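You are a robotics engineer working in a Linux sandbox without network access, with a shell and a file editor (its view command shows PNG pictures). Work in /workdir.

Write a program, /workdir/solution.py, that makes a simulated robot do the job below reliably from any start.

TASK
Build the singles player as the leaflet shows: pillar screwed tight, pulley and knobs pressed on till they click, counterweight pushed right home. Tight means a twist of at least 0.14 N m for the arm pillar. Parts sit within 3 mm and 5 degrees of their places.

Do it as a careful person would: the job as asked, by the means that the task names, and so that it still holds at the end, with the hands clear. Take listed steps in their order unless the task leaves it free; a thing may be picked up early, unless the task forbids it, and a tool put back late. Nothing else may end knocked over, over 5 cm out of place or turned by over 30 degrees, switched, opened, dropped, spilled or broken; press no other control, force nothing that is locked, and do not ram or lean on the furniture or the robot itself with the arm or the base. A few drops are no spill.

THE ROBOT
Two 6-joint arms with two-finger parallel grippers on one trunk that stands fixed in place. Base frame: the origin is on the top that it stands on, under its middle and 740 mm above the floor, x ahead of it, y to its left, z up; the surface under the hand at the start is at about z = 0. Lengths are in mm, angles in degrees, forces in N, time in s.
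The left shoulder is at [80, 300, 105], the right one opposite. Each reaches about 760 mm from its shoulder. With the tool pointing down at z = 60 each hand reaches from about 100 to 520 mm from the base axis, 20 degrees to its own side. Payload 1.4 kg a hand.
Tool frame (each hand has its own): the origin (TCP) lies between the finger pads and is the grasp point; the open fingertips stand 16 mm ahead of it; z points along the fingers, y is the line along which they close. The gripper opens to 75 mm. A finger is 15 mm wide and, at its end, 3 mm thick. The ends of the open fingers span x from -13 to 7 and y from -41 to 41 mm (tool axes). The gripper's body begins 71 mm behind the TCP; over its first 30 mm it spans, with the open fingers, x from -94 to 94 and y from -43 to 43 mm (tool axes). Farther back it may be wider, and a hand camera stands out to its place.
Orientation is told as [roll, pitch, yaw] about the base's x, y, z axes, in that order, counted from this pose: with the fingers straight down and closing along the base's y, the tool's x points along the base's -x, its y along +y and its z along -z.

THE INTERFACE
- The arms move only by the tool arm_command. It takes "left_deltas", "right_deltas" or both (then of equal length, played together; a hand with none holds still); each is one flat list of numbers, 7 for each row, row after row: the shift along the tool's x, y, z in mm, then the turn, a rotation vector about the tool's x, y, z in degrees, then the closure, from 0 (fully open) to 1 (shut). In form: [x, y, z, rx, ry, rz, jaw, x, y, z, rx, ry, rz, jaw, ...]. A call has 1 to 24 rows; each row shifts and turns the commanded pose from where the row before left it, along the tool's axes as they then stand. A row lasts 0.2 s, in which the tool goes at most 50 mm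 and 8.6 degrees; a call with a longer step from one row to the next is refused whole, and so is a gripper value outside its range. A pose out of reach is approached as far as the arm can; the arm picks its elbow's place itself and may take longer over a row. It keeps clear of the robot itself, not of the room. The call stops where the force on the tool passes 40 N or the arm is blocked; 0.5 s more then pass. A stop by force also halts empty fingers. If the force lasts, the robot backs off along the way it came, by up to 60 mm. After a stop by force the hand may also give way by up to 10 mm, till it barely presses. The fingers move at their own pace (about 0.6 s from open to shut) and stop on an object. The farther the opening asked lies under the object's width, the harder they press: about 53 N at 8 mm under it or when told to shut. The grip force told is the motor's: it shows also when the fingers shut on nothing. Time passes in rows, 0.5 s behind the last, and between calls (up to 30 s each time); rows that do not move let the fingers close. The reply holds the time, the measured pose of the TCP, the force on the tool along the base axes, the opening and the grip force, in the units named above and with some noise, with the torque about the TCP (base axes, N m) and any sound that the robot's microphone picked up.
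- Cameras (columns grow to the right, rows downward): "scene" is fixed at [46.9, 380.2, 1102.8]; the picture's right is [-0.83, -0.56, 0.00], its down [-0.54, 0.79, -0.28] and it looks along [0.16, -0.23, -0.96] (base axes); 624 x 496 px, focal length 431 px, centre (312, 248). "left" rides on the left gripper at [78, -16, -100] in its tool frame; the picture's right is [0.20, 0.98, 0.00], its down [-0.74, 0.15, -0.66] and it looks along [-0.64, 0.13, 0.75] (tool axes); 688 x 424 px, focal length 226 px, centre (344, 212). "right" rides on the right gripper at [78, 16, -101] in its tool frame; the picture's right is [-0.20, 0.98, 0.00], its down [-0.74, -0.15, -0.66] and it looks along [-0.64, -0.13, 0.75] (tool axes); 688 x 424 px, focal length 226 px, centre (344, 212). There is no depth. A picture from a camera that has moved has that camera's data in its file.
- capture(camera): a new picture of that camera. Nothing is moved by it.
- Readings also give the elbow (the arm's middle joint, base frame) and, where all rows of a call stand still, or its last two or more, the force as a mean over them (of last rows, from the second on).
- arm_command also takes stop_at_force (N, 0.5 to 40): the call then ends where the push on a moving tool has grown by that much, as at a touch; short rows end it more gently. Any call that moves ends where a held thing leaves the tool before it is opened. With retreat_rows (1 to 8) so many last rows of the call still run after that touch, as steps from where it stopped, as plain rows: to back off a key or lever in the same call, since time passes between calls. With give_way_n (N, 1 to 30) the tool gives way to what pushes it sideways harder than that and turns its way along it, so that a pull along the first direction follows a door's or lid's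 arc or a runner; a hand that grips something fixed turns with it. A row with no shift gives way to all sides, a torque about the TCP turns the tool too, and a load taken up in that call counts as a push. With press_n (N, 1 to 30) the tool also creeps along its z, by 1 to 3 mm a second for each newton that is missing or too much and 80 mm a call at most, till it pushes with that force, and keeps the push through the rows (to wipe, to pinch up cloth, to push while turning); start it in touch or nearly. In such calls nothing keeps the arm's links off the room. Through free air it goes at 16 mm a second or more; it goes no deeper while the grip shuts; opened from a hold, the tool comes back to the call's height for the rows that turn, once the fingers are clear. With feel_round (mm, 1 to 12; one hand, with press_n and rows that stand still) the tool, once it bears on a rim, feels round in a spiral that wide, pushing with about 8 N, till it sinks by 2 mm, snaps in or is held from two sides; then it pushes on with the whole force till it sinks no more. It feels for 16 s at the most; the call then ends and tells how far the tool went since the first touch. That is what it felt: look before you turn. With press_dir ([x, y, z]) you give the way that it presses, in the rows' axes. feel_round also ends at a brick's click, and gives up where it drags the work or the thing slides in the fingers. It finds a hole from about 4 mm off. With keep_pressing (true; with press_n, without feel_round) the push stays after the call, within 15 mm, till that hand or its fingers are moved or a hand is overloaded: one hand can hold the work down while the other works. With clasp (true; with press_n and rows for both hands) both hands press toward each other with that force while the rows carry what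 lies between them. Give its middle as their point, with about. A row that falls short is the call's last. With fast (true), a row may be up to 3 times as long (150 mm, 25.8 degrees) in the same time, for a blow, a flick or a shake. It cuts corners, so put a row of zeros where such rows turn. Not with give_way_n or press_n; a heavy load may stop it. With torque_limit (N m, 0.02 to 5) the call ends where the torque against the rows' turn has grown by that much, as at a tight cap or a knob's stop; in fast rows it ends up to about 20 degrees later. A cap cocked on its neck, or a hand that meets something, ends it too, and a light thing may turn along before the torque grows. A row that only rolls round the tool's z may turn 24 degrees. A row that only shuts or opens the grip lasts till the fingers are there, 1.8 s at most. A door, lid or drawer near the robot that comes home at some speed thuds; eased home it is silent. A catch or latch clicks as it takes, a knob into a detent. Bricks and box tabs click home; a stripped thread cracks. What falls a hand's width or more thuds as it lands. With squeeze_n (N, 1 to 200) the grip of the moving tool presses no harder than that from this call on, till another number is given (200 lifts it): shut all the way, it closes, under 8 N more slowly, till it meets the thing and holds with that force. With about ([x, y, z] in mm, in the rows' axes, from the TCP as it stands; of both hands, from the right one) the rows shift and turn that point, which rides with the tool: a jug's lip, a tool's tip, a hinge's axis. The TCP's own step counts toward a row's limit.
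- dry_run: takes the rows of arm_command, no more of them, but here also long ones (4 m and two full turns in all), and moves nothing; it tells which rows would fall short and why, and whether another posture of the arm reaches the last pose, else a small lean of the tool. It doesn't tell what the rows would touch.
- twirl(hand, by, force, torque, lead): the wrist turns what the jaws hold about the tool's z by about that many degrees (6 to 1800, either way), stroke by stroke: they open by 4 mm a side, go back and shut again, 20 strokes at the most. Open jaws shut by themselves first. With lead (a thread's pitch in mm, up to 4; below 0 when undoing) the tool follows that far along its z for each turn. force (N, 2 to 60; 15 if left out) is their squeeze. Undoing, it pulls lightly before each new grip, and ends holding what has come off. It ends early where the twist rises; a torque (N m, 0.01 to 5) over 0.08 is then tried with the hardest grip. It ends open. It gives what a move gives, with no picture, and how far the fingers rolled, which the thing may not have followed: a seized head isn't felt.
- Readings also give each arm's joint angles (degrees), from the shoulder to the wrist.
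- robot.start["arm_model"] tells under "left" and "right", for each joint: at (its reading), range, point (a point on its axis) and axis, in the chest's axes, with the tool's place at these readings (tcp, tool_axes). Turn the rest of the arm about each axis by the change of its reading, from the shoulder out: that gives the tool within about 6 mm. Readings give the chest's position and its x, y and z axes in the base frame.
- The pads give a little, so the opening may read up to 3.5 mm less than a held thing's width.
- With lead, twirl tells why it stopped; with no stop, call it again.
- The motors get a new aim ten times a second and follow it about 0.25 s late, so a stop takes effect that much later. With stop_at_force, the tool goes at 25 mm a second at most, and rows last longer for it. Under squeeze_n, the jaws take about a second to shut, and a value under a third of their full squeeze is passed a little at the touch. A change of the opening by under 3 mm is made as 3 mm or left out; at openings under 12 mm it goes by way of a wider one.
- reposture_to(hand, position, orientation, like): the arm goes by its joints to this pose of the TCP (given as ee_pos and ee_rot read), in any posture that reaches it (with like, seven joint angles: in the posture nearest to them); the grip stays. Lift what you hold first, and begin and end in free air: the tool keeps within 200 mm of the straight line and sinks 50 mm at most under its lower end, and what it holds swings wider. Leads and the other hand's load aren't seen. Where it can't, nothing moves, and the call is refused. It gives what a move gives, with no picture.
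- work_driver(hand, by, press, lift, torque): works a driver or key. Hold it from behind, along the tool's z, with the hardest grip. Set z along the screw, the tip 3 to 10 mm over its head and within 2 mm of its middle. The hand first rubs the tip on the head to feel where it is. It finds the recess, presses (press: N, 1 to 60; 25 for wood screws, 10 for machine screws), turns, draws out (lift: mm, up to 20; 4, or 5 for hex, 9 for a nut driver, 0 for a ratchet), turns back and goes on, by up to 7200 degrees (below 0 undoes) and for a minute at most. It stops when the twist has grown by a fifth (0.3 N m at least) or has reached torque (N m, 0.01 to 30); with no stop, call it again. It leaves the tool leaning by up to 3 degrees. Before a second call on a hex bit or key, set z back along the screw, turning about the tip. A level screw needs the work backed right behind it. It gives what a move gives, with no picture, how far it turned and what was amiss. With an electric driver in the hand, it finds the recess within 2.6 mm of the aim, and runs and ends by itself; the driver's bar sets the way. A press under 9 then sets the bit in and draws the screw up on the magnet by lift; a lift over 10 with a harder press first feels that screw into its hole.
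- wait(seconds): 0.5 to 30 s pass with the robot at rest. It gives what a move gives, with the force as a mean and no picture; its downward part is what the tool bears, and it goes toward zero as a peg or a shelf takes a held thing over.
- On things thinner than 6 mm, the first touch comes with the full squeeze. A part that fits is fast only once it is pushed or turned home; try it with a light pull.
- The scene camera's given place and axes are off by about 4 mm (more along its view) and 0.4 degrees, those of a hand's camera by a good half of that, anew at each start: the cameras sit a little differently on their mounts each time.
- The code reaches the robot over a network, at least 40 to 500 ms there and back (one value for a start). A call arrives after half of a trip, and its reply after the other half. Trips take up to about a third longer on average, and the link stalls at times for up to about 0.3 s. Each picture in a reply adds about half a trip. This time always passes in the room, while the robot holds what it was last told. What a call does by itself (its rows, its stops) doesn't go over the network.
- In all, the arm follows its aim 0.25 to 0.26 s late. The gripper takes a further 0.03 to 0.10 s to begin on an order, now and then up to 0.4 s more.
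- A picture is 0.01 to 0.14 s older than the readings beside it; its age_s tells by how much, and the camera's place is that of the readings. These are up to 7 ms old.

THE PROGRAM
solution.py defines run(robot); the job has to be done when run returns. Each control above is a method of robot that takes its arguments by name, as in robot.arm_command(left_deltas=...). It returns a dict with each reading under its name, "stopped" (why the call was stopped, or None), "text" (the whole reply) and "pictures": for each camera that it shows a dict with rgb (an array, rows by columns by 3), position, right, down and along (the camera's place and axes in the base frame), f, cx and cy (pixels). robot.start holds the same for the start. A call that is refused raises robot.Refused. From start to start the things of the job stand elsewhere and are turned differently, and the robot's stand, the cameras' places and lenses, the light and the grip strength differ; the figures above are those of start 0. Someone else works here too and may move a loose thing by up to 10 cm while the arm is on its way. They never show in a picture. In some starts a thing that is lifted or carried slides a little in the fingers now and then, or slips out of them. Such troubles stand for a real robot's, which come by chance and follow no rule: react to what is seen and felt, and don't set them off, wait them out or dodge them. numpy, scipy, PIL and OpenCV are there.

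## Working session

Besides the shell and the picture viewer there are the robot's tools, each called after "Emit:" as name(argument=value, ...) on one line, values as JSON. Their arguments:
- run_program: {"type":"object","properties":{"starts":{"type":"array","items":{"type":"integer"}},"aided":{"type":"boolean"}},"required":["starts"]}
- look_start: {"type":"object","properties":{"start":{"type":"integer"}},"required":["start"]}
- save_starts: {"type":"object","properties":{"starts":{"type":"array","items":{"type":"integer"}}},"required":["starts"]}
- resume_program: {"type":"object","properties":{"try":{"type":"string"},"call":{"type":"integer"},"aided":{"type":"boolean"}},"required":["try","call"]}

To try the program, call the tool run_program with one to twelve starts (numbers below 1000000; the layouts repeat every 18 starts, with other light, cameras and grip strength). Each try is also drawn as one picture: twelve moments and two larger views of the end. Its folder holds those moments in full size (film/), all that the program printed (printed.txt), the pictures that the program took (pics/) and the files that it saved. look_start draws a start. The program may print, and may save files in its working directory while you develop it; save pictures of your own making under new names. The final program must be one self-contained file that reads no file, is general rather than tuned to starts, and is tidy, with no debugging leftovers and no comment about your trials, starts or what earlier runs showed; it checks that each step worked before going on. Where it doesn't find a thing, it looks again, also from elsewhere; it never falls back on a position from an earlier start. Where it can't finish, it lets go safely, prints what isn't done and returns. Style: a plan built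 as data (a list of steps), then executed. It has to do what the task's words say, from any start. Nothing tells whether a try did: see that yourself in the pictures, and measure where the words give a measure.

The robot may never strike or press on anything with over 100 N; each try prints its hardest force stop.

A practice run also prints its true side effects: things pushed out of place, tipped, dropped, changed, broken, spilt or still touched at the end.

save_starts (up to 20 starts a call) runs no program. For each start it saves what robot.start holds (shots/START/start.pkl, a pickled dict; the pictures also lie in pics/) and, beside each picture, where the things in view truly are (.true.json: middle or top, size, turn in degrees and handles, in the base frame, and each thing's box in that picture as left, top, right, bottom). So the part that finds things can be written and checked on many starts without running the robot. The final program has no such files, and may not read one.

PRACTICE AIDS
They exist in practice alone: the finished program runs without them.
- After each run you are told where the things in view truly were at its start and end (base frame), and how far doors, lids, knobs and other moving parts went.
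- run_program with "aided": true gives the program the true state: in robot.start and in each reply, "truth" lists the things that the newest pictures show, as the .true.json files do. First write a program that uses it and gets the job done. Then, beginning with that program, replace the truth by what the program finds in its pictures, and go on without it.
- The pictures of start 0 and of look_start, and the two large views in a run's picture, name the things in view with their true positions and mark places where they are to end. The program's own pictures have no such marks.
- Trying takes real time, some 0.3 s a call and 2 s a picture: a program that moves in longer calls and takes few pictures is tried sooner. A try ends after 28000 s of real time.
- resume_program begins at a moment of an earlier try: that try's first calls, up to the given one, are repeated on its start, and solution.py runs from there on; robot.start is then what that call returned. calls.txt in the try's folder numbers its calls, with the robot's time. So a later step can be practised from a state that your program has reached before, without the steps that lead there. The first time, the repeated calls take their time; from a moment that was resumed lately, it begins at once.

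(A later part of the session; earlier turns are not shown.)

```bash
cd /workdir; cat src/h_job.py
```

```text
# ---------------------------------------------------------------- taking parts and fitting them

THREAD = 1080.      # how far the pillar turns till it is down


def lined_up(part, X, goal):
    """Of all the poses in which the part would look as at `goal`, the one nearest to X."""
    if part.two_faced and X[:3, 2] @ goal[:3, 2] < 0:
        goal = goal @ shift(z=2 * part.solids[0].middle[2]) @ rx(180)
    M = inv(goal) @ X
    yaw = heading((M[0, 0] + M[1, 1], M[1, 0] - M[0, 1]))
    return goal @ rz(np.round(yaw * part.folds / 360) * 360 / part.folds if part.folds else yaw)


def offset(part, X, goal):
    """How the part at X is shifted and turned from the goal, along the goal's axes."""
    return untwist(inv(goal) @ lined_up(part, goal, X))


class Builder(Finder):
    def __init__(self, robot):
        super().__init__(robot)
        self.taken = None       # the hold on the part in hand, as it was when the fingers shut
        self.held = None        # that hold as last seen
        self.fast = False       # whether the present step's part is known to be tight, or to go no further
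        self.last_at = None     # where that part was last
        self.shunned = []       # poses of the tool at which something went wrong

    @property
    def clicked(self):
        return self.sounds[-1:] in (['snap'], ['click'])

    # Looking closely

    def inspect(self, view, part, screens=()):
        """Measures how the part sits in the fingers; it takes plain evidence to believe that it has slid or swung."""
        T = self.held.arm.tool(view.q)

        def refit(X, spread, rounds=COARSE, swell=.005):
            return fit([view], part.solids, X, spread, T, rounds, screens, swell)

        was = T @ inv(self.held.grip)
        seen = refit(was, (2, 1, 2, .1, .1, .1), COARSE if self.held is self.taken else COARSE[4:], .022)
        slid = refit(was, (8, 1.5, 8, .1, .1, .1))
        seen = slid if slid.support > seen.support + .05 else seen
        starts = [seen.pose] + [T @ shift(z=slide) @ ry(swing) @ inv(self.taken.grip)
                                for slide in (0, 7) for swing in (-20, 0, 20) if seen.support < .4]
        swung = max((refit(X, (6, 1.5, 6, 2, 8, 2)) for X in starts), key=SUPPORT)
        seen = swung if swung.support > seen.support + .1 else seen
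        if seen.support < .25:
            raise Trouble(f'the {part.name} is not to be seen in the fingers')
        self.held = replace(self.held, grip=inv(seen.pose) @ T)
        return seen

    def sight_seat(self, view, step, screens):
        """The step's seat as this picture tells it."""
        model = PLINTH + placed(self.assembly(), inv(self.plinth))
        about = self.plinth @ shift(*step.seat[:3, 3])
        seen = fit([view], model, self.plinth, (5, 5, 4, 1, 1, 1.5), about, screens=screens)
        if seen.support < .52:
            seen = max(seen, *(fit([view], model, shift(*way * 9) @ self.plinth, (6, 6, 4, 1, 1, 4), about, screens=screens)
                               for way in circle(1, 0, 6)), key=SUPPORT)
        if seen.support < .42:
            raise Adrift('the plinth is not where it was')
        if norm(move(seen.pose @ inv(self.plinth), about[:3, 3])[:2] - about[:2, 3]) > 3.5:
            self.plinth = levelled(seen.pose, PLINTH_TOP)
        return seen.pose @ step.seat

    def sight_both(self, step):
        """Sees the part in hand and its seat in one picture. Gives the tool's pose that would seat it, and the seat."""
        arm, part = self.held.arm, step.part
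        view = self.look(arm)
        self.inspect(view, part, placed(PLINTH, self.plinth) + self.assembly())
        seat = self.sight_seat(view, step, placed(self.load(part), arm.tool()))
        return self.aim_for(part, seat), seat

    def check(self, step, arm):
        """Looks at the part on its post or in its socket. Gives its pose and its seat's."""
        part, view = step.part, self.look(arm)
        seat = self.sight_seat(view, step, placed(part.solids, self.loose[part]))
        screens = placed(PLINTH[:1] + placed(self.assembly(), inv(self.plinth)), seat @ inv(step.seat))
        finds = []
        for short in np.arange(0, step.travel, 4):
            seen = fit([view], part.solids, seat @ shift(z=short), (.8, .8, 4, 1, 1, 3), seat @ shift(z=short),
                       screens=screens, swell=.01)
            finds.append(Find(self.rated([view], part, seen, screens), seen.pose, seen.support))
        merit, X, _ = max(finds, key=MERIT)
        if merit < .42:
            raise Astray(f'the {part.name} is not in its place')
        self.loose[part] = self.plinth @ step.seat @ inv(seat) @ X
        return X, seat

    # Taking and putting

    def load(self, part):
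        return placed(part.solids, inv(self.held.grip))

    def aim_for(self, part, X):
        """The tool's pose that brings the held part to X, or to a pose as good."""
        arm, grip = self.held.arm, self.held.grip
        return lined_up(part, arm.tool() @ inv(grip), X) @ grip

    def reach(self, arm, T, load=()):
        q = arm.solve(T, .5)
        if q is None:
            raise Trouble(f'the {arm.name} arm cannot reach there')
        self.park(self.other(arm))
        self.travel(arm, q, load)

    def hover(self, hold, height=HOVER):
        """Brings the open hand over a hold."""
        hold.arm.jaw = hold.opening
        self.reach(hold.arm, shift(z=height) @ hold.tool)

    def descend(self, arm, goal):
        """Lowers the open fingers round a part."""
        arm.glide(shift(z=12) @ goal, 12)
        arm.glide(goal, 5)
        if arm.tool()[2, 3] - goal[2, 3] > 4:
            raise Trouble('the fingers have come down on something')
        arm.settle(goal, 1.3)

    def withdraw(self, arm, height=HOVER):
        """Lifts the hand straight up, as far as it can."""
        for share in (1, .7, .4):
            path = arm.straight(shift(z=height * share) @ arm.tool(), step=12)
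            if path:
                return arm.drive(path)

    def grasp(self, part, hold):
        arm = hold.arm
        self.descend(arm, hold.tool)
        miss = untwist(inv(hold.tool) @ arm.tool())
        arm.grip(0, squeeze_n=200)
        if not -5 < arm.width - hold.width < 2.5:
            raise Trouble(f'the {part.name} is not rightly between the fingers')
        self.taken = self.held = replace(hold, grip=hold.grip @ shift(miss[0], 0, miss[2]))
        del self.loose[part]

    def pick(self, part, hold):
        """Takes the part up, unless a close look shows that it lies otherwise than was planned for."""
        arm = hold.arm
        self.hover(hold)
        self.study(self.look(arm), part)
        change = offset(part, self.loose[part], hold.pose)
        if norm(change[:3]) > 9 or norm(change[3:]) > 11:
            return False
        self.grasp(part, replace(hold, pose=hold.pose @ twist(change)))
        if not self.withdraw(arm):
            raise Trouble(f'the {part.name} did not come up')
        self.inspect(self.look(arm), part)
        return True

    def let_go(self, part, X):
        """Opens the fingers and draws the hand back, leaving the part at X."""
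        arm, width = self.held.arm, self.held.width
        self.loose[part], self.taken, self.held = X, None, None
        arm.grip(width + SLACK)
        self.withdraw(arm)

    def put_down(self, part, hold):
        arm = hold.arm
        self.reach(arm, shift(z=HOVER) @ hold.tool, self.load(part))
        self.inspect(self.look(arm), part)
        goal = self.aim_for(part, hold.pose)
        arm.glide(shift(z=6) @ goal, 12)
        arm.settle(shift(z=6) @ goal, 1.5)
        arm.push(goal, -UP, 3, 3)
        arm.ease()
        X = arm.tool() @ inv(self.held.grip)
        self.let_go(part, self.laid(part, untilted(squared(part, X) if X[2, 2] < .7 else X), part.middle(X)))
        self.study(self.look(arm), part)

    # Fitting

    def offer(self, step, aside):
        """Brings the part to just short of where it first touches. Gives the tool's goal and the way to it."""
        arm = self.held.arm
        goal, seat = self.sight_both(step)
        way, aside = -seat[:3, 2], shift(*seat[:3, :2] @ aside)
        arm.glide(shift(*-way * (step.travel + 8.5)) @ aside @ goal, 6)
        arm.creep(aside @ goal, way, step.travel + 4.5)
        return aside @ self.sight_both(step)[0], way

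    def enter(self, step, goal, way):
        """Lets the part find its post or socket under a light push. Gives how far it stays short of its seat."""
        arm = self.held.arm
        free = arm.creep(goal, way, step.travel - 2.5)
        if step.how == 'squeeze':
            arm.push(shift(*-way * (step.stiff - 3)) @ goal, way, 3.5)
            arm.ease()
            return (self.sight_both(step)[0] - arm.tool())[:3, 3] @ way
        short = arm.push(goal, way, 4) if free else step.travel
        if short > (step.travel + step.stiff) / 2:
            arm.ease()
            arm.send([arm.aim] * 3, press_n=8, press_dir=(way @ arm.tool()[:3, :3]).tolist(), feel_round=9)
            arm.recentre()
            short = arm.push(goal, way, 4)
        return short

    def press(self, step, goal, way):
        """Pushes the part home. Gives how far it stays short."""
        return 0. if self.clicked else self.held.arm.push(goal, way, step.force, 9 if step.how == 'click' else 2)

    def insert(self, step):
        """Sets the part in hand, which is near its seat, on its post or into its socket and lets it go."""
        arm, part = self.held.arm, step.part
        for aside in ((0, 0), (0, 0), (0, 1.5), (0, -1.5), (1.5, 0), (-1.5, 0)):
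            goal, way = self.offer(step, aside)
            short = self.enter(step, goal, way)
            entered = short < (step.travel + step.stiff) / 2
            if entered and (step.how in ('press', 'click') or step.how == 'slip' and short > 1.5):
                short = self.press(step, goal, way)
                entered = short < (4 if step.how == 'slip' else step.travel - 4)
            arm.ease()
            if entered and norm(np.cross((arm.tool() - goal)[:3, 3], way)) < 9:
                return self.let_go(part, self.plinth @ step.seat @ shift(z=max(short, 0)))
            arm.glide(shift(*-way * (step.travel + 8 - short)) @ arm.tool(), 4, 0 * way)
        raise Trouble(f'the {part.name} does not go on')

    def reseat(self, step):
        """Takes hold of a part that is not quite in its seat, and pushes it home or sets it on anew."""
        part, hold = step.part, self.seating(step)
        self.hover(hold, step.travel + STANDOFF)
        X, seat = self.check(step, hold.arm)
        self.grasp(part, replace(hold, pose=lined_up(part, hold.pose, X)))
        short = self.press(step, self.aim_for(part, seat), -seat[:3, 2])
        self.fast = short < 1
        hold.arm.ease()
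        if step.how == 'slip' and short > 2 or step.how == 'click' and not self.clicked:
            self.withdraw(hold.arm, step.travel + 8 - max(short, 0))
            return self.insert(step)
        self.let_go(part, self.plinth @ step.seat @ shift(z=max(short, 0)))

    def stroke(self, hold, seat, span, squeeze, torque, pace):
        """Grips the pillar and turns it by the span, or till the twist rises by that torque. Gives how far it got."""
        arm = hold.arm
        arc = [arm.solve(seat @ rz(-angle) @ hold.grip, .3) for angle in np.linspace(0, span, int(span / pace) + 1)]
        if any(q is None for q in arc):
            raise Trouble(f'the {arm.name} arm cannot turn there')
        arm.settle(seat @ hold.grip, 1.5)
        arm.grip(0, squeeze_n=squeeze)
        if abs(arm.width - hold.width + 1) > 4:
            raise Trouble('the pillar is not between the fingers')
        stopped = not arm.drive(arc[1:], arm.strain_for(-3 * UP, arm.q), torque_limit=torque)
        back = np.argmin(norm(np.array(arc) - arm.q))
        arm.ease()
        arm.grip(hold.width + 8, squeeze_n=200)
        arm.drive(arc[back::-1][::int(8 / pace)] + arc[:1])
        return back * span / (len(arc) - 1), stopped

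    def screw(self, step):
        """Runs the pillar down with a light grip, tightens it with a firm one, and tries whether it is tight."""
        stroke = Planner(self, step).strokes()
        hold, span, turned, self.fast = stroke[0], 10 * (len(stroke) - 1), 0, False
        self.hover(hold, 24)
        seat = shift(z=3) @ self.check(step, hold.arm)[1]
        self.descend(hold.arm, seat @ hold.grip)
        while not self.fast and turned < 2 * THREAD:
            angle, stopped = self.stroke(hold, seat, span, 15, .1, 8)
            turned += max(angle, 30)
            if stopped or turned > THREAD + 60:
                turned += self.stroke(hold, seat, min(span, 45), 200, .3, 2.5)[0]
                angle, stopped = self.stroke(hold, seat, min(span, 25), 200, .17, 2.5)
                self.fast = stopped and angle < 15
        hold.arm.grip(hold.width + SLACK)
        self.withdraw(hold.arm)

    def squeeze(self, step):
        """Pushes the weight home between the fingers, the other one bearing on the tone arm's pivot."""
        part = step.part
        planned = np.clip(offset(part, self.loose[part], self.plinth @ step.seat)[2], 0, step.travel - 2)
        hold = Planner(self, step, self.shunned).pinch(planned)
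        arm = hold.arm
        self.hover(hold, 30)
        X, seat = self.check(step, arm)
        short, home = offset(part, X, seat)[2], PIVOT_TO_WEIGHT + WEIGHT_LENGTH

        def astride(gap):
            return seat @ shift(z=(gap + planned) / 2) @ hold.grip

        self.descend(arm, astride(short))
        for gap in np.linspace(short, 0, 5)[1:]:
            arm.jaw = home + gap - 2
            arm.glide(astride(gap), 3, np.zeros(3))
        arm.grip(0, squeeze_n=45)
        self.fast = abs(arm.width - home + 1.5) < 2.5
        arm.grip(home + SLACK, squeeze_n=200)
        self.withdraw(arm)

    # The course of a step

    def seating(self, step):
        return min(Planner(self, step, self.shunned).seatings().values(), key=COST)

    def on_post(self, step, X):
        miss = offset(step.part, X, self.plinth @ step.seat)
        return norm(miss[:2]) < 5 and -4 < miss[2] < step.travel + 1 and norm(miss[3:5]) < 8

    def bring(self, step):
        """Carries the part to its seat, or to where it can be taken in a way that suits the seat."""
        part = step.part
        take, put, final = Planner(self, step, self.shunned).next_carry(self.loose[part])
        if not self.pick(part, take):
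            return
        self.fast = False
        if final:
            self.reach(put.arm, put.pose @ shift(z=step.travel + STANDOFF) @ put.grip, self.load(part))
            self.insert(step)
        else:
            self.put_down(part, put)

    def finish(self, step):
        """Checks the part in its seat and does what it still needs. Tells whether it needed nothing."""
        part, place = step.part, step.part.middle(self.plinth @ step.seat)
        arm = min(self.arms, key=lambda arm: norm(arm.tool()[:3, 3] - place))
        if norm(arm.tool()[:3, 3] - place) > 110:
            hold = self.seating(step)
            arm = hold.arm
            self.hover(hold, max(HOVER, step.travel + STANDOFF))
        miss = offset(part, *self.check(step, arm))
        fast = self.clicked if step.how == 'click' else self.fast
        if abs(miss[5]) < 3.5 and (miss[2] < 3 if fast else miss[2] < 2 and step.how in ('slip', 'press')):
            return True
        {'screw': self.screw, 'squeeze': self.squeeze}.get(step.how, self.reseat)(step)
        return False

    def recover(self, step, trouble):
        """Gets the hands free again after trouble; a part that is still held goes back to where it was."""
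        part = step.part
        arm = max(self.arms, key=lambda arm: abs(arm.q - PARKED).max())
        if isinstance(trouble, Astray):
            self.loose.pop(part, None)
        else:
            self.shunned.append(arm.tool())
        if self.held and abs(arm.width - self.held.width) > 7:
            self.last_at, self.taken, self.held = arm.tool()[:3, 3], None, None
            if norm(self.last_at - (self.plinth @ step.seat)[:3, 3]) < 70:
                self.loose[part] = self.plinth @ step.seat
        if not self.held:
            arm.grip(max(arm.width + SLACK * SNUG, arm.jaw), squeeze_n=200)
        if arm.tool()[2, 3] < 140 and not self.withdraw(arm) and arm.stopped:
            raise Trouble(f'the {arm.name} arm was stopped as it drew back')
        if isinstance(trouble, Adrift):
            self.refind_plinth()
        if self.held:
            self.put_down(part, Planner(self, step).way_out(self.taken))

    def advance(self, step):
        """Does the next thing that the step needs. Tells whether the step is done."""
        part = step.part
        if part not in self.loose:
            self.seek([part], self.last_at)
        if part not in self.loose:
            self.loose = {}
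            self.seek([other for other in PARTS if all(other is not done.part for done in self.built)])
        if part not in self.loose:
            raise Astray(f'the {part.name} is nowhere to be seen')
        self.last_at = part.middle(self.loose[part])
        if self.on_post(step, self.loose[part]):
            return self.finish(step)
        self.bring(step)
        return False

    def carry_out(self, step):
        """Works at a step till it is done; it gives up after too much trouble, or the same trouble too often."""
        troubles, pending, self.fast, self.shunned, self.last_at = [], None, False, [], None
        self.sounds.clear()
        for _ in range(24):
            try:
                if pending:
                    self.recover(step, pending)
                    if troubles.count(str(pending)) > 3:
                        break
                pending = None
                if self.advance(step):
                    del self.loose[step.part]
                    self.built.append(step)
                    return
            except Trouble as trouble:
                troubles, pending = [*troubles, str(trouble)], trouble
        raise Trouble(troubles[-1] if troubles else f'the {step.part.name} does not seat')

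    def prepare(self):
        self.get_bearings()
        self.calibrate()
        self.seek(PARTS, known=self.views)

    def clear_hands(self):
        """Sets down what may still be held, and draws both arms back."""
        if self.held:
            arm = self.held.arm
            with suppress(Trouble):
                arm.push(shift(z=-arm.tool()[2, 3]) @ arm.tool(), -UP, 3)
            arm.grip(self.held.opening)
            self.withdraw(arm)
        for arm in self.arms:
            with suppress(Trouble):
                self.park(arm)


def run(robot):
    builder = Builder(robot)
    try:
        builder.prepare()
        for step in PLAN:
            builder.carry_out(step)
    except (Trouble, robot.Refused) as trouble:
        left = ', '.join(step.part.name for step in PLAN if step not in builder.built)
        print(f'Stopped, as {trouble}. Not fitted: {left}.')
    if builder.leaflet is not None:
        builder.clear_hands()
```

```bash
cd /workdir; cat src/c_sight.py src/d_arm.py
```

```text
# ---------------------------------------------------------------- pictures and model fitting

COARSE = (7, 5, 3.5, 2.3, 1.5, 1, .7, .6)       # how far off, in pixels, an edge is looked for, round by round
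FINE = COARSE[2:]
SUPPORT = attrgetter('support')

# Colours as log(red / green), log(blue / green) and log(brightness / the mat's), with how far each strays.
COLOURS = {'table': ((.14, -.32, .1), (.055, .075, .28)),
           'blue': ((-.17, .17, 0), (.035, .035, .35)),
           'brown': ((.33, -.26, -.45), (.06, .08, .3)),
           'white': ((.02, -.04, .55), (.04, .06, .2)),
           'grey': ((-.01, 0, .05), (.05, .07, .28)),
           'black': ((-.02, .04, -1.1), (.07, .1, .4)),
           'red': ((1.05, -.07, -.25), (.25, .12, .35)),
           'orange': ((.65, -.58, -.1), (.12, .14, .35)),
           'yellow': ((.2, -1.15, -.2), (.12, .33, .55)),
           'cream': ((.06, -.22, .38), (.03, .05, .17))}
NAMES = list(COLOURS)
MISTAKEN = {('grey', 'white'): 1, ('grey', 'cream'): .5, ('grey', 'black'): .2, ('cream', 'white'): .9,
            ('cream', 'grey'): .3, ('black', 'grey'): .2, ('red', 'orange'): .3, ('orange', 'red'): .3}   # true, seen
LIKENESS = np.array([[MISTAKEN.get((true, seen), true == seen) for true in NAMES] for seen in NAMES], np.float32)


class Camera:
    """One of the robot's cameras; the mat's blue in its first pictures sets its white balance."""

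    def __init__(self, robot, name):
        self.robot, self.name = robot, name
        self.samples = []       # tones from where the mat is to be expected

    def capture(self):
        view = View(self.robot.capture(camera=self.name)['pictures'][self.name])
        view.names = self.colour_names(view)
        return view

    def mat_tone(self, view, tones):
        """How the mat looks to this camera: it is the bluest thing on the table in front of the robot."""
        if len(self.samples) < 12:
            v, u = np.mgrid[:view.size[1]:6, :view.size[0]:6].reshape(2, -1)
            rays = view.rays(np.c_[u, v])
            spots = view.eye - rays * view.eye[2] / np.minimum(rays[:, 2:], -.01)
            self.samples.append(tones[v, u][(abs(spots[:, :2] - (355, 0)) < (150, 550)).all(1)])
        samples = np.vstack(self.samples)
        blueness = samples[:, 1] - samples[:, 0]
        return np.median(samples[blueness > np.percentile(blueness, 95) - .12], axis=0)

    def colour_names(self, view):
        """The nearest of COLOURS for each pixel."""
        smooth = cv2.GaussianBlur(view.rgb.astype(np.float32), (0, 0), .6) + 4
        r, g, b = np.log(smooth).transpose(2, 0, 1)
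        tones = np.dstack([r - g, b - g, np.log(smooth.mean(2))])
        tones -= np.float32(self.mat_tone(view, tones) - COLOURS['blue'][0])
        misses = [np.square(norm((tones - np.float32(mean)) / np.float32(stray))) + 2 * np.log(stray).sum()
                  for mean, stray in COLOURS.values()]
        return np.where(smooth.min(2) > 224, NAMES.index('white'), np.argmin(misses, axis=0)).astype(np.uint8)


def camera_pose(picture):
    T = shift(*picture['position'])
    T[:3, :3] = Rotation.from_matrix(np.c_[picture['right'], picture['down'], picture['along']]).as_matrix()
    return T


class View:
    """A picture with its camera's pose and the parts of the robot that screen it."""

    def __init__(self, picture):
        self.rgb, self.T = picture['rgb'], camera_pose(picture)
        self.lab = cv2.cvtColor(self.rgb.astype(np.float32) / 255, cv2.COLOR_RGB2Lab)
        self.focal, self.centre = picture['f'], np.array([picture['cx'], picture['cy']]) - .5
        self.size = np.array(self.rgb.shape[1::-1])
        self.names, self.screens = None, []

    @property
    def eye(self):
        return self.T[:3, 3]

    def pixels(self, points):
        p = unmove(self.T, points)
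        return self.centre + self.focal * p[..., :2] / np.maximum(p[..., 2:], 1e-3)

    def rays(self, pixels):
        flat = (pixels - self.centre) / self.focal
        return np.concatenate([flat, np.ones_like(flat[..., :1])], -1) @ self.T[:3, :3].T

    def sees(self, points, screens=(), own=()):
        pixels = self.pixels(points)
        seen = np.flatnonzero(((pixels > 3) & (pixels < self.size - 4)).all(1))
        for solids, grow in ((own, 0), ([*self.screens, *screens], 1.3)):
            for solid in self.in_line(solids, points[seen]):
                seen = seen[~solid.hides(self.eye, points[seen], grow)]
        return np.bincount(seen, minlength=len(points)) > 0

    def in_line(self, solids, points):
        """Those solids that may lie between the eye and the points."""
        if not len(solids) or not len(points):
            return []
        to = np.array([solid.centre for solid in solids]) - self.eye
        middle = points.mean(0)
        ray = middle - self.eye
        share = np.clip(to @ ray / (ray @ ray), 0, 1)
        near = norm(to - share[:, None] * ray) < norm(points - middle).max() + 2 + np.array([s.radius for s in solids])
        return itertools.compress(solids, near)

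    def evidence(self, colour, against, stride):
        """Far points behind a grid of pixels, with +1 where the colour shows and -1 where it plainly doesn't."""
        v, u = np.mgrid[stride // 2:self.size[1]:stride, stride // 2:self.size[0]:stride].reshape(2, -1)
        names = self.names[v, u]
        votes = 1. * (names == NAMES.index(colour)) - np.isin(names, [NAMES.index(name) for name in against])
        far = self.eye + 3000 * self.rays(np.c_[u, v])
        on_table = TABLE.hides(self.eye, far) | (colour == 'white')
        keep = (votes != 0) & on_table & self.sees(self.eye + (far - self.eye) * .3)
        return far[keep], votes[keep]

    def contrast(self, solids, screens):
        """How much more the solids' colours show inside their outline than round it; None if they are out of sight."""
        dots = dots_of(solids)
        corners = self.pixels(dots)
        low, high = np.clip([corners.min(0) - 9, corners.max(0) + 9], 0, self.size - 1).astype(int)
        stride = int(np.sqrt(np.prod(high - low)) / 45) + 1
        v, u = np.mgrid[low[1]:high[1]:stride, low[0]:high[0]:stride].reshape(2, -1)
        rays, likeness = unit(self.rays(np.c_[u, v])), LIKENESS[self.names[v, u]]
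        near, far = self.eye + rays * norm(dots.mean(0) - self.eye), self.eye + 3000 * rays
        inside, close, around = (np.array([solid.hides(self.eye, far, grow) for solid in solids]) for grow in (-1, 2, 7))
        own = np.array([likeness[:, NAMES.index(solid.colour)] for solid in solids])
        shown = inside.any(0) & self.sees(near, screens)
        beside = around.any(0) & ~close.any(0) & self.sees(near)
        if shown.sum() < max(8, .3 * inside.any(0).sum()) or beside.sum() < 8:
            return None
        return (own * inside).max(0)[shown].mean() - (own * around).max(0)[beside].mean()

    def steps(self, pixels, along, across, reach):
        """Where the colour steps, looking across an edge from each pixel, and how much each step counts."""
        offsets = np.arange(-reach - 1, reach + 1.01, .5)
        grid = pixels[:, None] + offsets[:, None] * across[:, None]
        colours = sum(cv2.remap(self.lab, np.float32(grid + side * along[:, None]), None, cv2.INTER_CUBIC,
                                borderMode=cv2.BORDER_REPLICATE) for side in (-1, 0, 1)) / 3
        slope = norm((colours[:, 2:] - colours[:, :-2]) * (1, 1.5, 1.5))
        before, here, after = slope[:, :-2], slope[:, 1:-1], slope[:, 2:]
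        peak = (here >= before) & (here > after) & (here > 1.5)
        where = offsets[2:-2] + peak * .25 * (before - after) / np.minimum(before - 2 * here + after, -1e-6)
        return where, peak * here ** 2.5 / (here ** 2 + 36)


@dataclass
class Fit:
    pose: np.ndarray
    support: float      # the share of the model's visible edges that the pictures show
    count: int          # how many points of its edges were in view
    info: np.ndarray    # how firmly the pictures fix the pose


def fit(views, solids, X, spread, about=None, rounds=COARSE, screens=(), swell=1e-4):
    """Moves a model from the pose X till its edges lie on those in the pictures.

    `spread` tells how far it may shift and turn along the axes of the frame `about`,
    and `swell` by what share the thing may look larger or smaller than its model.
    """
    about = shift(*move(X, solids[0].middle)) if about is None else about
    prior, total, change = np.diag(1 / np.square([*spread, swell])), np.zeros(7), np.zeros(7)
    for blur in rounds:
        found, model = [], placed(solids, X)
        for view in views:
            points, ways = (np.vstack(a) for a in zip(*(solid.edges(view.eye) for solid in model)))
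            seen = view.sees(points, screens, model)
            if seen.sum() < 5:
                continue
            points, pixels = points[seen], view.pixels(points[seen])
            along = unit(view.pixels(points + .1 * ways[seen]) - pixels)
            across = np.c_[-along[:, 1], along[:, 0]]
            p = unmove(view.T, points)
            pull = np.c_[across, -(across * p[:, :2]).sum(1) / p[:, 2]] * view.focal / p[:, 2:]
            pull = pull @ view.T[:3, :3].T
            growth = (pull * (points - move(X, solids[0].middle))).sum(1)
            pull = pull @ about[:3, :3]
            found.append((np.c_[pull, np.radians(np.cross(unmove(about, points), pull)), growth],
                          *view.steps(pixels, along, across, np.ceil(2.5 * blur))))
        if not found:
            return Fit(X, 0., 0, np.zeros((6, 6)))
        J, where, worth = (np.vstack(a) for a in zip(*found))
        change[:6] = 0
        for _ in range(4):
            weights = worth * np.exp(-.5 * np.square((where - (J @ change)[:, None]) / blur))
            mass = weights.sum(1)
            sure = mass / (mass + .5)
            weighted = J.T * sure / (4 * blur ** 2)
            misses = (weights * where).sum(1) / (mass + 1e-9)
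            change = np.linalg.solve(weighted @ J + prior, weighted @ misses - prior @ total)
        total[:6] += change[:6]
        X = about @ twist(change[:6]) @ inv(about) @ X
    return Fit(X, sure.mean(), len(sure), (weighted @ J)[:6, :6])


def best_of(score, start, spread, rounds=9, tries=50):
    """Where the score is highest, by a shrinking random search."""
    random = np.random.default_rng(0)
    best, spread = np.array([start], float), np.array(spread, float)
    for _ in range(rounds):
        guesses = np.vstack([best, best.mean(0) + spread * random.normal(size=(tries, len(spread)))])
        best = guesses[np.argsort([-score(guess) for guess in guesses])[:8]]
        spread = .4 * spread + .6 * best.std(0)
    return best[0]


# ---------------------------------------------------------------- the arms

LOW = np.array([-148., -88, 22, -88, 2, -118])
HIGH = np.array([173., 118, 175, 88, 178, 118])
PLAY = np.array([.3, .7, .47, .34, .35, .4])       # how far friction lets each joint trail its command
STIFFNESS = np.array([80., 80, 80, 10, 10, 10])    # of the joints, in N m a radian
# How an arm differs from its readings: joint offsets, the sag of three joints, the shift and tilt of its foot.
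USUAL_ERRORS = np.array([0, 0, .2, 0, 0, 0, .43, .13, .45, 0, 0, 0, -.1, -.7])
ERROR_SPREAD = np.array([1, 1, 1, 4, 3, 3, .2, .25, .3, 15, 10, 5, .5, .6])
PARKED = np.array([-50., -25, 100, 75, 90, 0])
FLEX = .2           # mm a newton that the arm bends without its readings telling
OPEN = 75.
LEEWAY = 10.        # how much nearer than their rough shapes tell the robot may let a hand come to its own arm
GRIPPER = shift(-44, 0, -166.3) @ ry(180)

FINGER = np.array([(7.5, 0, 15.5), (-4, 0, 15.5), (-18, 0, 0), (-45, 0, -36), (-60, 0, -65), (8, 0, -65),
                   (7.5, 3, 15.5), (-4, 3, 15.5), (7.5, 7.6, -10), (8, 25, -55), (8, 25, -70), (-60, 25, -65)])
FINGERS = [Solid(FINGER * (1, side, 1)) for side in (1, -1)]
HAND = [Box((-94, -50, -105), (10, 50, -68), step=50), Box((-82, -38, -205), (-6, 38, -105), step=50)]
CAMERA_BODY = np.array([(x, y, z) for x in (62, 94) for y in (-33, 1) for z in (-84, -120)]
                       + [(0, y, z) for y in (-10, 10) for z in (-118, -145)])
LINKS = [rod(50, -105, 45), Box((-36, -40, 30), (36, 40, 300), step=50),
         Solid([(x, y, z) for y in (-42, 42) for x, z in ((-38, -36), (-38, 96), (40, -36), (280, 25), (280, 96))]),
         Solid([(x, y, z) for y in (-42, 42)
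                for x, z in ((-40, -105), (-40, 30), (40, 30), (90, -36), (90, -110))])]

# Edges of the left gripper's two fingers that its camera sees, as from the finger's inner face.
FINGER_EDGES = {-1: [((6.8, -2.1, 14.7), (6, -7.1, -11.2)), ((6, -7.1, -11.2), (7.2, -24.5, -55.5)),
                     ((7.8, -24.7, -62.3), (8, -4.8, -62.3)), ((-3.1, .9, 13.6), (-21.1, .7, -10.3)),
                     ((-21.1, .7, -10.3), (-40.3, .7, -52.6))],
                1: [((6.7, 2.5, 14.7), (5.9, 7.7, -10)), ((5.9, 7.7, -10), (7.3, 23.4, -53.3)),
                    ((6.6, -.7, 14.1), (7.4, 2.6, -54.2)), ((-18.7, .5, .6), (-43.1, .5, -33.8)),
                    ((7.8, -29.9, -64.2), (7.8, 22.1, -64.1))]}


class Wires(Solid):
    """Lines that show in a picture but screen nothing."""

    def hides(self, eye, points, grow=0.):
        return np.zeros(len(points), bool)


def fingers(width):
    return [finger.moved(shift(y=side * width / 2)) for finger, side in zip(FINGERS, (1, -1))]


def read_pose(position, orientation):
    return shift(*position) @ rz(orientation[2]) @ ry(orientation[1]) @ rx(orientation[0]) @ ry(180)


class Arm:
    """One arm: its kinematics as read and as calibrated, and moves that allow for its soft joints."""

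    def __init__(self, robot, name, sounds):
        self.robot, self.name, self.side = robot, name, 1 if name == 'left' else -1
        self.camera, self.camera_body = Camera(robot, name), Solid(CAMERA_BODY * (1, self.side, 1))
        self.errors = USUAL_ERRORS
        self.droop = np.zeros(6)        # the middle of each joint's play
        self.strain = np.zeros(6)       # how far the command leads each joint for the sake of a push
        self.jaw, self.sounds = OPEN, sounds
        self.take(robot.start)
        self.aim, self.home = self.frames(self.q)[-1], self.q
        self.rated_mount = self.mount = inv(self.aim) @ camera_pose(robot.start['pictures'][name])

    # Kinematics

    def frames(self, q):
        """The links' poses and the tool's, going by the readings alone."""
        foot = shift(60, 300 * self.side, 105) @ rz(-self.side * q[0])
        upper = foot @ shift(20) @ ry(q[1])
        fore = upper @ shift(z=264) @ ry(q[2] - 90)
        wrist = fore @ shift(245, 0, 60) @ ry(q[3] - 90)
        tool = wrist @ shift(z=-74) @ rx(self.side * (q[4] - 90)) @ rz(self.side * q[5]) @ GRIPPER
        return foot, upper, fore, wrist, tool

    def joints(self, T):
        """The inverse of frames; beyond the arm's length the elbow is straight."""
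        T = T @ inv(GRIPPER)
        wrist = T[:3, 3] - (60, 300 * self.side, 105)
        azimuth = heading(wrist)
        M = rz(-azimuth) @ T
        pitch = np.arctan2(M[0, 2], M[2, 2])
        angles = self.elbow(norm(wrist[:2]) - 20 + 74 * np.sin(pitch), wrist[2] + 74 * np.cos(pitch))
        return np.array([-self.side * azimuth, *angles, np.degrees(pitch) - sum(angles) + 180,
                         90 - self.side * np.degrees(np.arcsin(M[1, 2])), self.side * heading(M[1, 1::-1])])

    @staticmethod
    def elbow(out, up):
        """The shoulder's and the elbow's angle that put the forearm's end there."""
        fore = np.hypot(245, 60)
        cosine = np.clip((out ** 2 + up ** 2 - 264 ** 2 - fore ** 2) / (2 * 264 * fore), -1, 1)
        bend = np.arccos(cosine)
        return np.degrees([np.arctan2(out, up) - np.arctan2(fore * np.sin(bend), 264 + fore * cosine),
                           bend + np.arctan2(60, 245)])

    def offsets(self, q, errors):
        """How far the joints truly stand from their readings."""
        upper, fore, hand = np.radians(np.cumsum(q[1:4]) - (0, 90, 180))
        wrist = -1.04 * np.sin(hand)
        elbow = .1 * wrist + .44 * np.cos(fore) + .11 * np.sin(fore)
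        return errors[:6] + np.r_[0, errors[6:9] * (elbow + .8 * np.sin(upper), elbow, wrist), 0, 0]

    def footing(self, errors):
        return shift(60, 300 * self.side) @ twist(np.r_[errors[9:], 0]) @ shift(-60, -300 * self.side)

    def tool(self, q=None, errors=None):
        """Where the tool truly is."""
        q, errors = self.q if q is None else q, self.errors if errors is None else errors
        return self.footing(errors) @ self.frames(q + self.offsets(q, errors))[-1]

    def solve(self, T, spare=1.5):
        """The readings at which the tool truly is at T, or None if that is too near a joint's limit."""
        true = self.joints(inv(self.footing(self.errors)) @ T)
        q = true - self.offsets(true - self.errors[:6], self.errors)
        return q if (q > LOW + spare).all() and (q < HIGH - spare).all() else None

    def body(self, q=None, width=None):
        """The solids of the hand, and those of the links."""
        q = self.q if q is None else q
        *links, tool = self.footing(self.errors) @ self.frames(q + self.offsets(q, self.errors))
        hand = placed([*fingers(self.width if width is None else width), *HAND, self.camera_body], tool)
        return hand, [link.moved(T) for link, T in zip(LINKS, links)]

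    # Commands

    def take(self, reply):
        self.q = self.joints(read_pose(reply[self.name + '_ee_pos'], reply[self.name + '_ee_rot']))
        self.width, self.stopped, self.text = reply[self.name + '_width'], reply['stopped'], reply['text']
        self.sounds += re.findall('snap|click|pop', ''.join(re.findall('heard:.*', self.text)))

    def resign(self):
        """Gives up the commanded pose for the one that was reached, as the robot does after a stop."""
        self.aim, self.strain = self.frames(self.q)[-1], np.zeros(6)

    def send(self, aims, **options):
        """Commands these poses of the tool, in the readings' terms, one a row."""
        rows = []
        for aim in aims:
            step = untwist(inv(self.aim) @ aim)
            for left in range(int(max(norm(step[:3]) / 49, norm(step[3:]) / 8.4)) + 1, 0, -1):
                step = untwist(inv(self.aim) @ aim) / left
                rows.append([*step, 1 - self.jaw / OPEN])
                self.aim = self.aim @ twist(step)
        for i in range(0, len(rows), 24):
            self.take(self.robot.arm_command(**{self.name + '_deltas': np.ravel(rows[i:i + 24]).tolist()}, **options))
            if self.stopped or 'out of reach' in self.text:
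                self.resign() if self.stopped else self.recentre()
                return False
        return True

    def allows(self, path, last):
        """Whether the robot, which keeps well clear of itself, would go through the path's last postures."""
        picks = np.unique(np.linspace(0, len(path) - 1, 20).round().astype(int))
        aims = [self.aim, *(self.frames(path[i])[-1] for i in picks)]
        rows = [[*untwist(inv(a) @ b), 1 - self.jaw / OPEN] for a, b in zip(aims, aims[1:])]
        try:
            text = self.robot.dry_run(**{self.name + '_deltas': np.ravel(rows).tolist()})['text']
        except self.robot.Refused:
            return True
        short = re.search(r'short: row ([\d, ]+)', text)
        return not short or picks[int(re.findall(r'\d+', short[1])[-1]) - 1] < len(path) - last

    def cramped(self, q):
        """Whether the hand comes near the arm's own foot or the mast."""
        hand, links = self.body(q, OPEN)
        return Obstacles(links[:2] + MAST).room(hand, 36, 36) < 36

    def drive(self, path, strain=None, **options):
        """Takes the joints along a path, leading each by its play and, in touch, by the strain that it is to bear."""
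        lead, at = np.clip(self.joints(self.aim) - self.q + self.droop - self.strain, -PLAY, PLAY) - self.droop, self.q
        self.strain = np.zeros(6) if strain is None else strain
        way, run, aims = np.zeros(6), np.zeros(6), []
        for q in path:
            moving = abs(q - at) > .04
            now = np.where(moving, np.sign(q - at), way)
            run = np.where(now == way, run, 0) + moving * abs(q - at)
            lead = np.where(moving, now * PLAY - self.droop, lead)
            way, at = now, np.where(moving, q, at)
            aims.append(self.frames(np.clip(at + lead + self.strain, LOW + .2, HIGH - .2))[-1])
        done = self.send(aims, **options)
        if done and strain is None:
            self.droop += .4 * (run > .8) * (self.q - self.joints(self.aim) + way * PLAY - self.droop)
        return done

    def nudge(self, goal):
        """A small correction, made with the joints that can make it most exactly."""
        now = self.tool()
        lead = self.joints(self.aim) - self.q + self.droop
        J = np.array([untwist(inv(now) @ self.tool(self.q + row)) for row in np.eye(6)]).T
        scale = np.array([1, 1, 1, .6, .6, .8])
        J, miss = J * scale[:, None], untwist(inv(now) @ goal) * scale
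        best = None
        for used in itertools.product((0, 1), repeat=6):
            A = J * used
            change = np.linalg.solve(A.T @ A + .3 * np.eye(6), A.T @ miss)
            doubt = np.where(lead * np.sign(change) > .3 * PLAY, .1, .2)
            cost = np.square(miss - A @ change).sum() + np.square(A * doubt).sum()
            if best is None or cost < best[0]:
                best = cost, change
        way = np.sign(best[1])
        lead = np.where(way == 0, np.clip(lead, -.5 * PLAY, .5 * PLAY), way * np.maximum(lead * way, .65 * PLAY))
        if not self.send([self.frames(np.clip(self.q + best[1] + lead - self.droop, LOW + .2, HIGH - .2))[-1]]):
            raise Trouble(f'the {self.name} arm was stopped')

    def straight(self, goal, start=None, step=20.):
        """The joints' path for a straight move, or None if it leaves the arm's reach."""
        start = self.tool() if start is None else start
        v, swing = untwist(inv(start) @ goal), abs(self.joints(goal) - self.joints(start)).max()
        n = int(max(norm(v[:3]) / step, norm(v[3:]) / 5, swing / 3.5)) + 1
        path = [self.solve(start @ twist(v * t), .3) for t in np.r_[np.arange(1, n) / n, 1 - .2 / n, 1]]
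        return None if any(q is None for q in path) else path

    def strain_for(self, force, q):
        """How far the command must lead each joint for the tool to push with that force."""
        levers = np.array([self.tool(q + row)[:3, 3] for row in np.eye(6)]) - self.tool(q)[:3, 3]
        return np.degrees(np.degrees(levers / 1000) @ force / STIFFNESS)

    def glide(self, goal, step=20., force=None):
        """Moves the tool straight to the goal, pushing there with the force if one is given."""
        path = self.straight(goal, step=step)
        if path is None:
            raise Trouble(f'the {self.name} arm cannot reach there')
        if not self.drive(path, None if force is None else self.strain_for(force, self.q)) and force is None:
            raise Trouble(f'the {self.name} arm was stopped')

    def settle(self, goal, within):
        """Corrects the tool's pose in free air till it is within so many mm of the goal."""
        for _ in range(5):
            miss = untwist(inv(goal) @ self.tool())
            if norm(miss[:3]) < within and norm(miss[3:]) < 1.2:
                break
            self.nudge(goal)

    def creep(self, goal, way, until):
        """Steps along `way`, closely on the line to the goal, till that is `until` mm off. Tells if it got there."""
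        stalls, was = 0, np.inf
        for _ in range(14):
            miss = (goal - self.tool())[:3, 3]
            short = miss @ way
            if short < until + .6:
                return True
            stalls, was = stalls + 1 if was - short < .3 else 0, short
            if stalls > 2:
                break
            stride = 1.7 if norm(miss - short * way) < .8 else .7
            self.nudge(shift(*way * (stride - short)) @ goal)
        return False

    def push(self, goal, way, most, beyond=1.5):
        """Goes on along `way` till it is past the goal, hears a snap or pushes with `most`.

        The tool keeps the goal's orientation but follows whatever guides it sideways. Gives how far it stays short.
        """
        force, was, heard = 0., None, len(self.sounds)
        for _ in range(25):
            at = self.tool()[:3, 3]
            short = (goal[:3, 3] - at) @ way + FLEX * force
            if was is not None:
                force = max(0., force + .7 * (stride - was + short))
                if short < -beyond or force > most or self.stopped or self.sounds[heard:]:
                    break
            stride, was = np.clip(short + 3, 5, 5 if was is None else 9), short
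            self.glide(shift(*at + stride * way - goal[:3, 3]) @ goal, 4, force * way)
        return short

    def ease(self):
        """Ends a push where the tool stands."""
        self.drive([self.q] * 2, np.zeros(6))

    def recentre(self):
        """Makes the present pose the commanded one, after a call that has moved the command by itself."""
        roll, pitch, yaw = Rotation.from_matrix((self.frames(self.q)[-1] @ ry(180))[:3, :3]).as_euler('xyz', degrees=True)
        self.resign()
        self.take(self.robot.reposture_to(hand=self.name, position=self.aim[:3, 3].tolist(), orientation=[roll, pitch, yaw]))

    def grip(self, width, **options):
        self.jaw = float(np.clip(width, 0, OPEN))
        self.send([self.aim], **options)

    # The hand's camera

    def look(self, beside):
        """Takes a picture; if the arm has stirred since it was last read, it waits and takes another."""
        for _ in range(4):
            view = self.camera.capture()
            if norm(view.eye - (self.frames(self.q)[-1] @ self.rated_mount)[:3, 3]) < 3:
                break
            self.take(self.robot.wait(seconds=.5))
        view.arm, view.q, view.width, view.beside = self, self.q, self.width, beside
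        self.aim_view(view)
        return view

    def aim_view(self, view):
        hand, links = self.body(view.q, view.width)
        view.T, view.screens = self.tool(view.q) @ self.mount, hand[:-1] + links[:2] + view.beside

    def find_mount(self, views):
        """Measures how the camera sits on the hand, from the open fingers in its pictures."""
        lines = [(np.array(line) + (0, side * OPEN / 2, 0)) * (1, self.side, 1)
                 for side, edges in FINGER_EDGES.items() for line in edges]
        views = [copy.copy(view) for view in views]
        for view in views:
            view.T, view.screens = self.rated_mount, []
        wires = [Wires(np.vstack(lines), lines=lines, step=2.5)]
        fits = [fit(views, wires, shift(x, y), (2.5, 2.5, 2.5, .2, .2, .2), self.rated_mount, FINE)
                for x in (-2.5, 2.5) for y in (-2, 2)]
        self.mount = inv(max(fits, key=SUPPORT).pose) @ self.rated_mount
```

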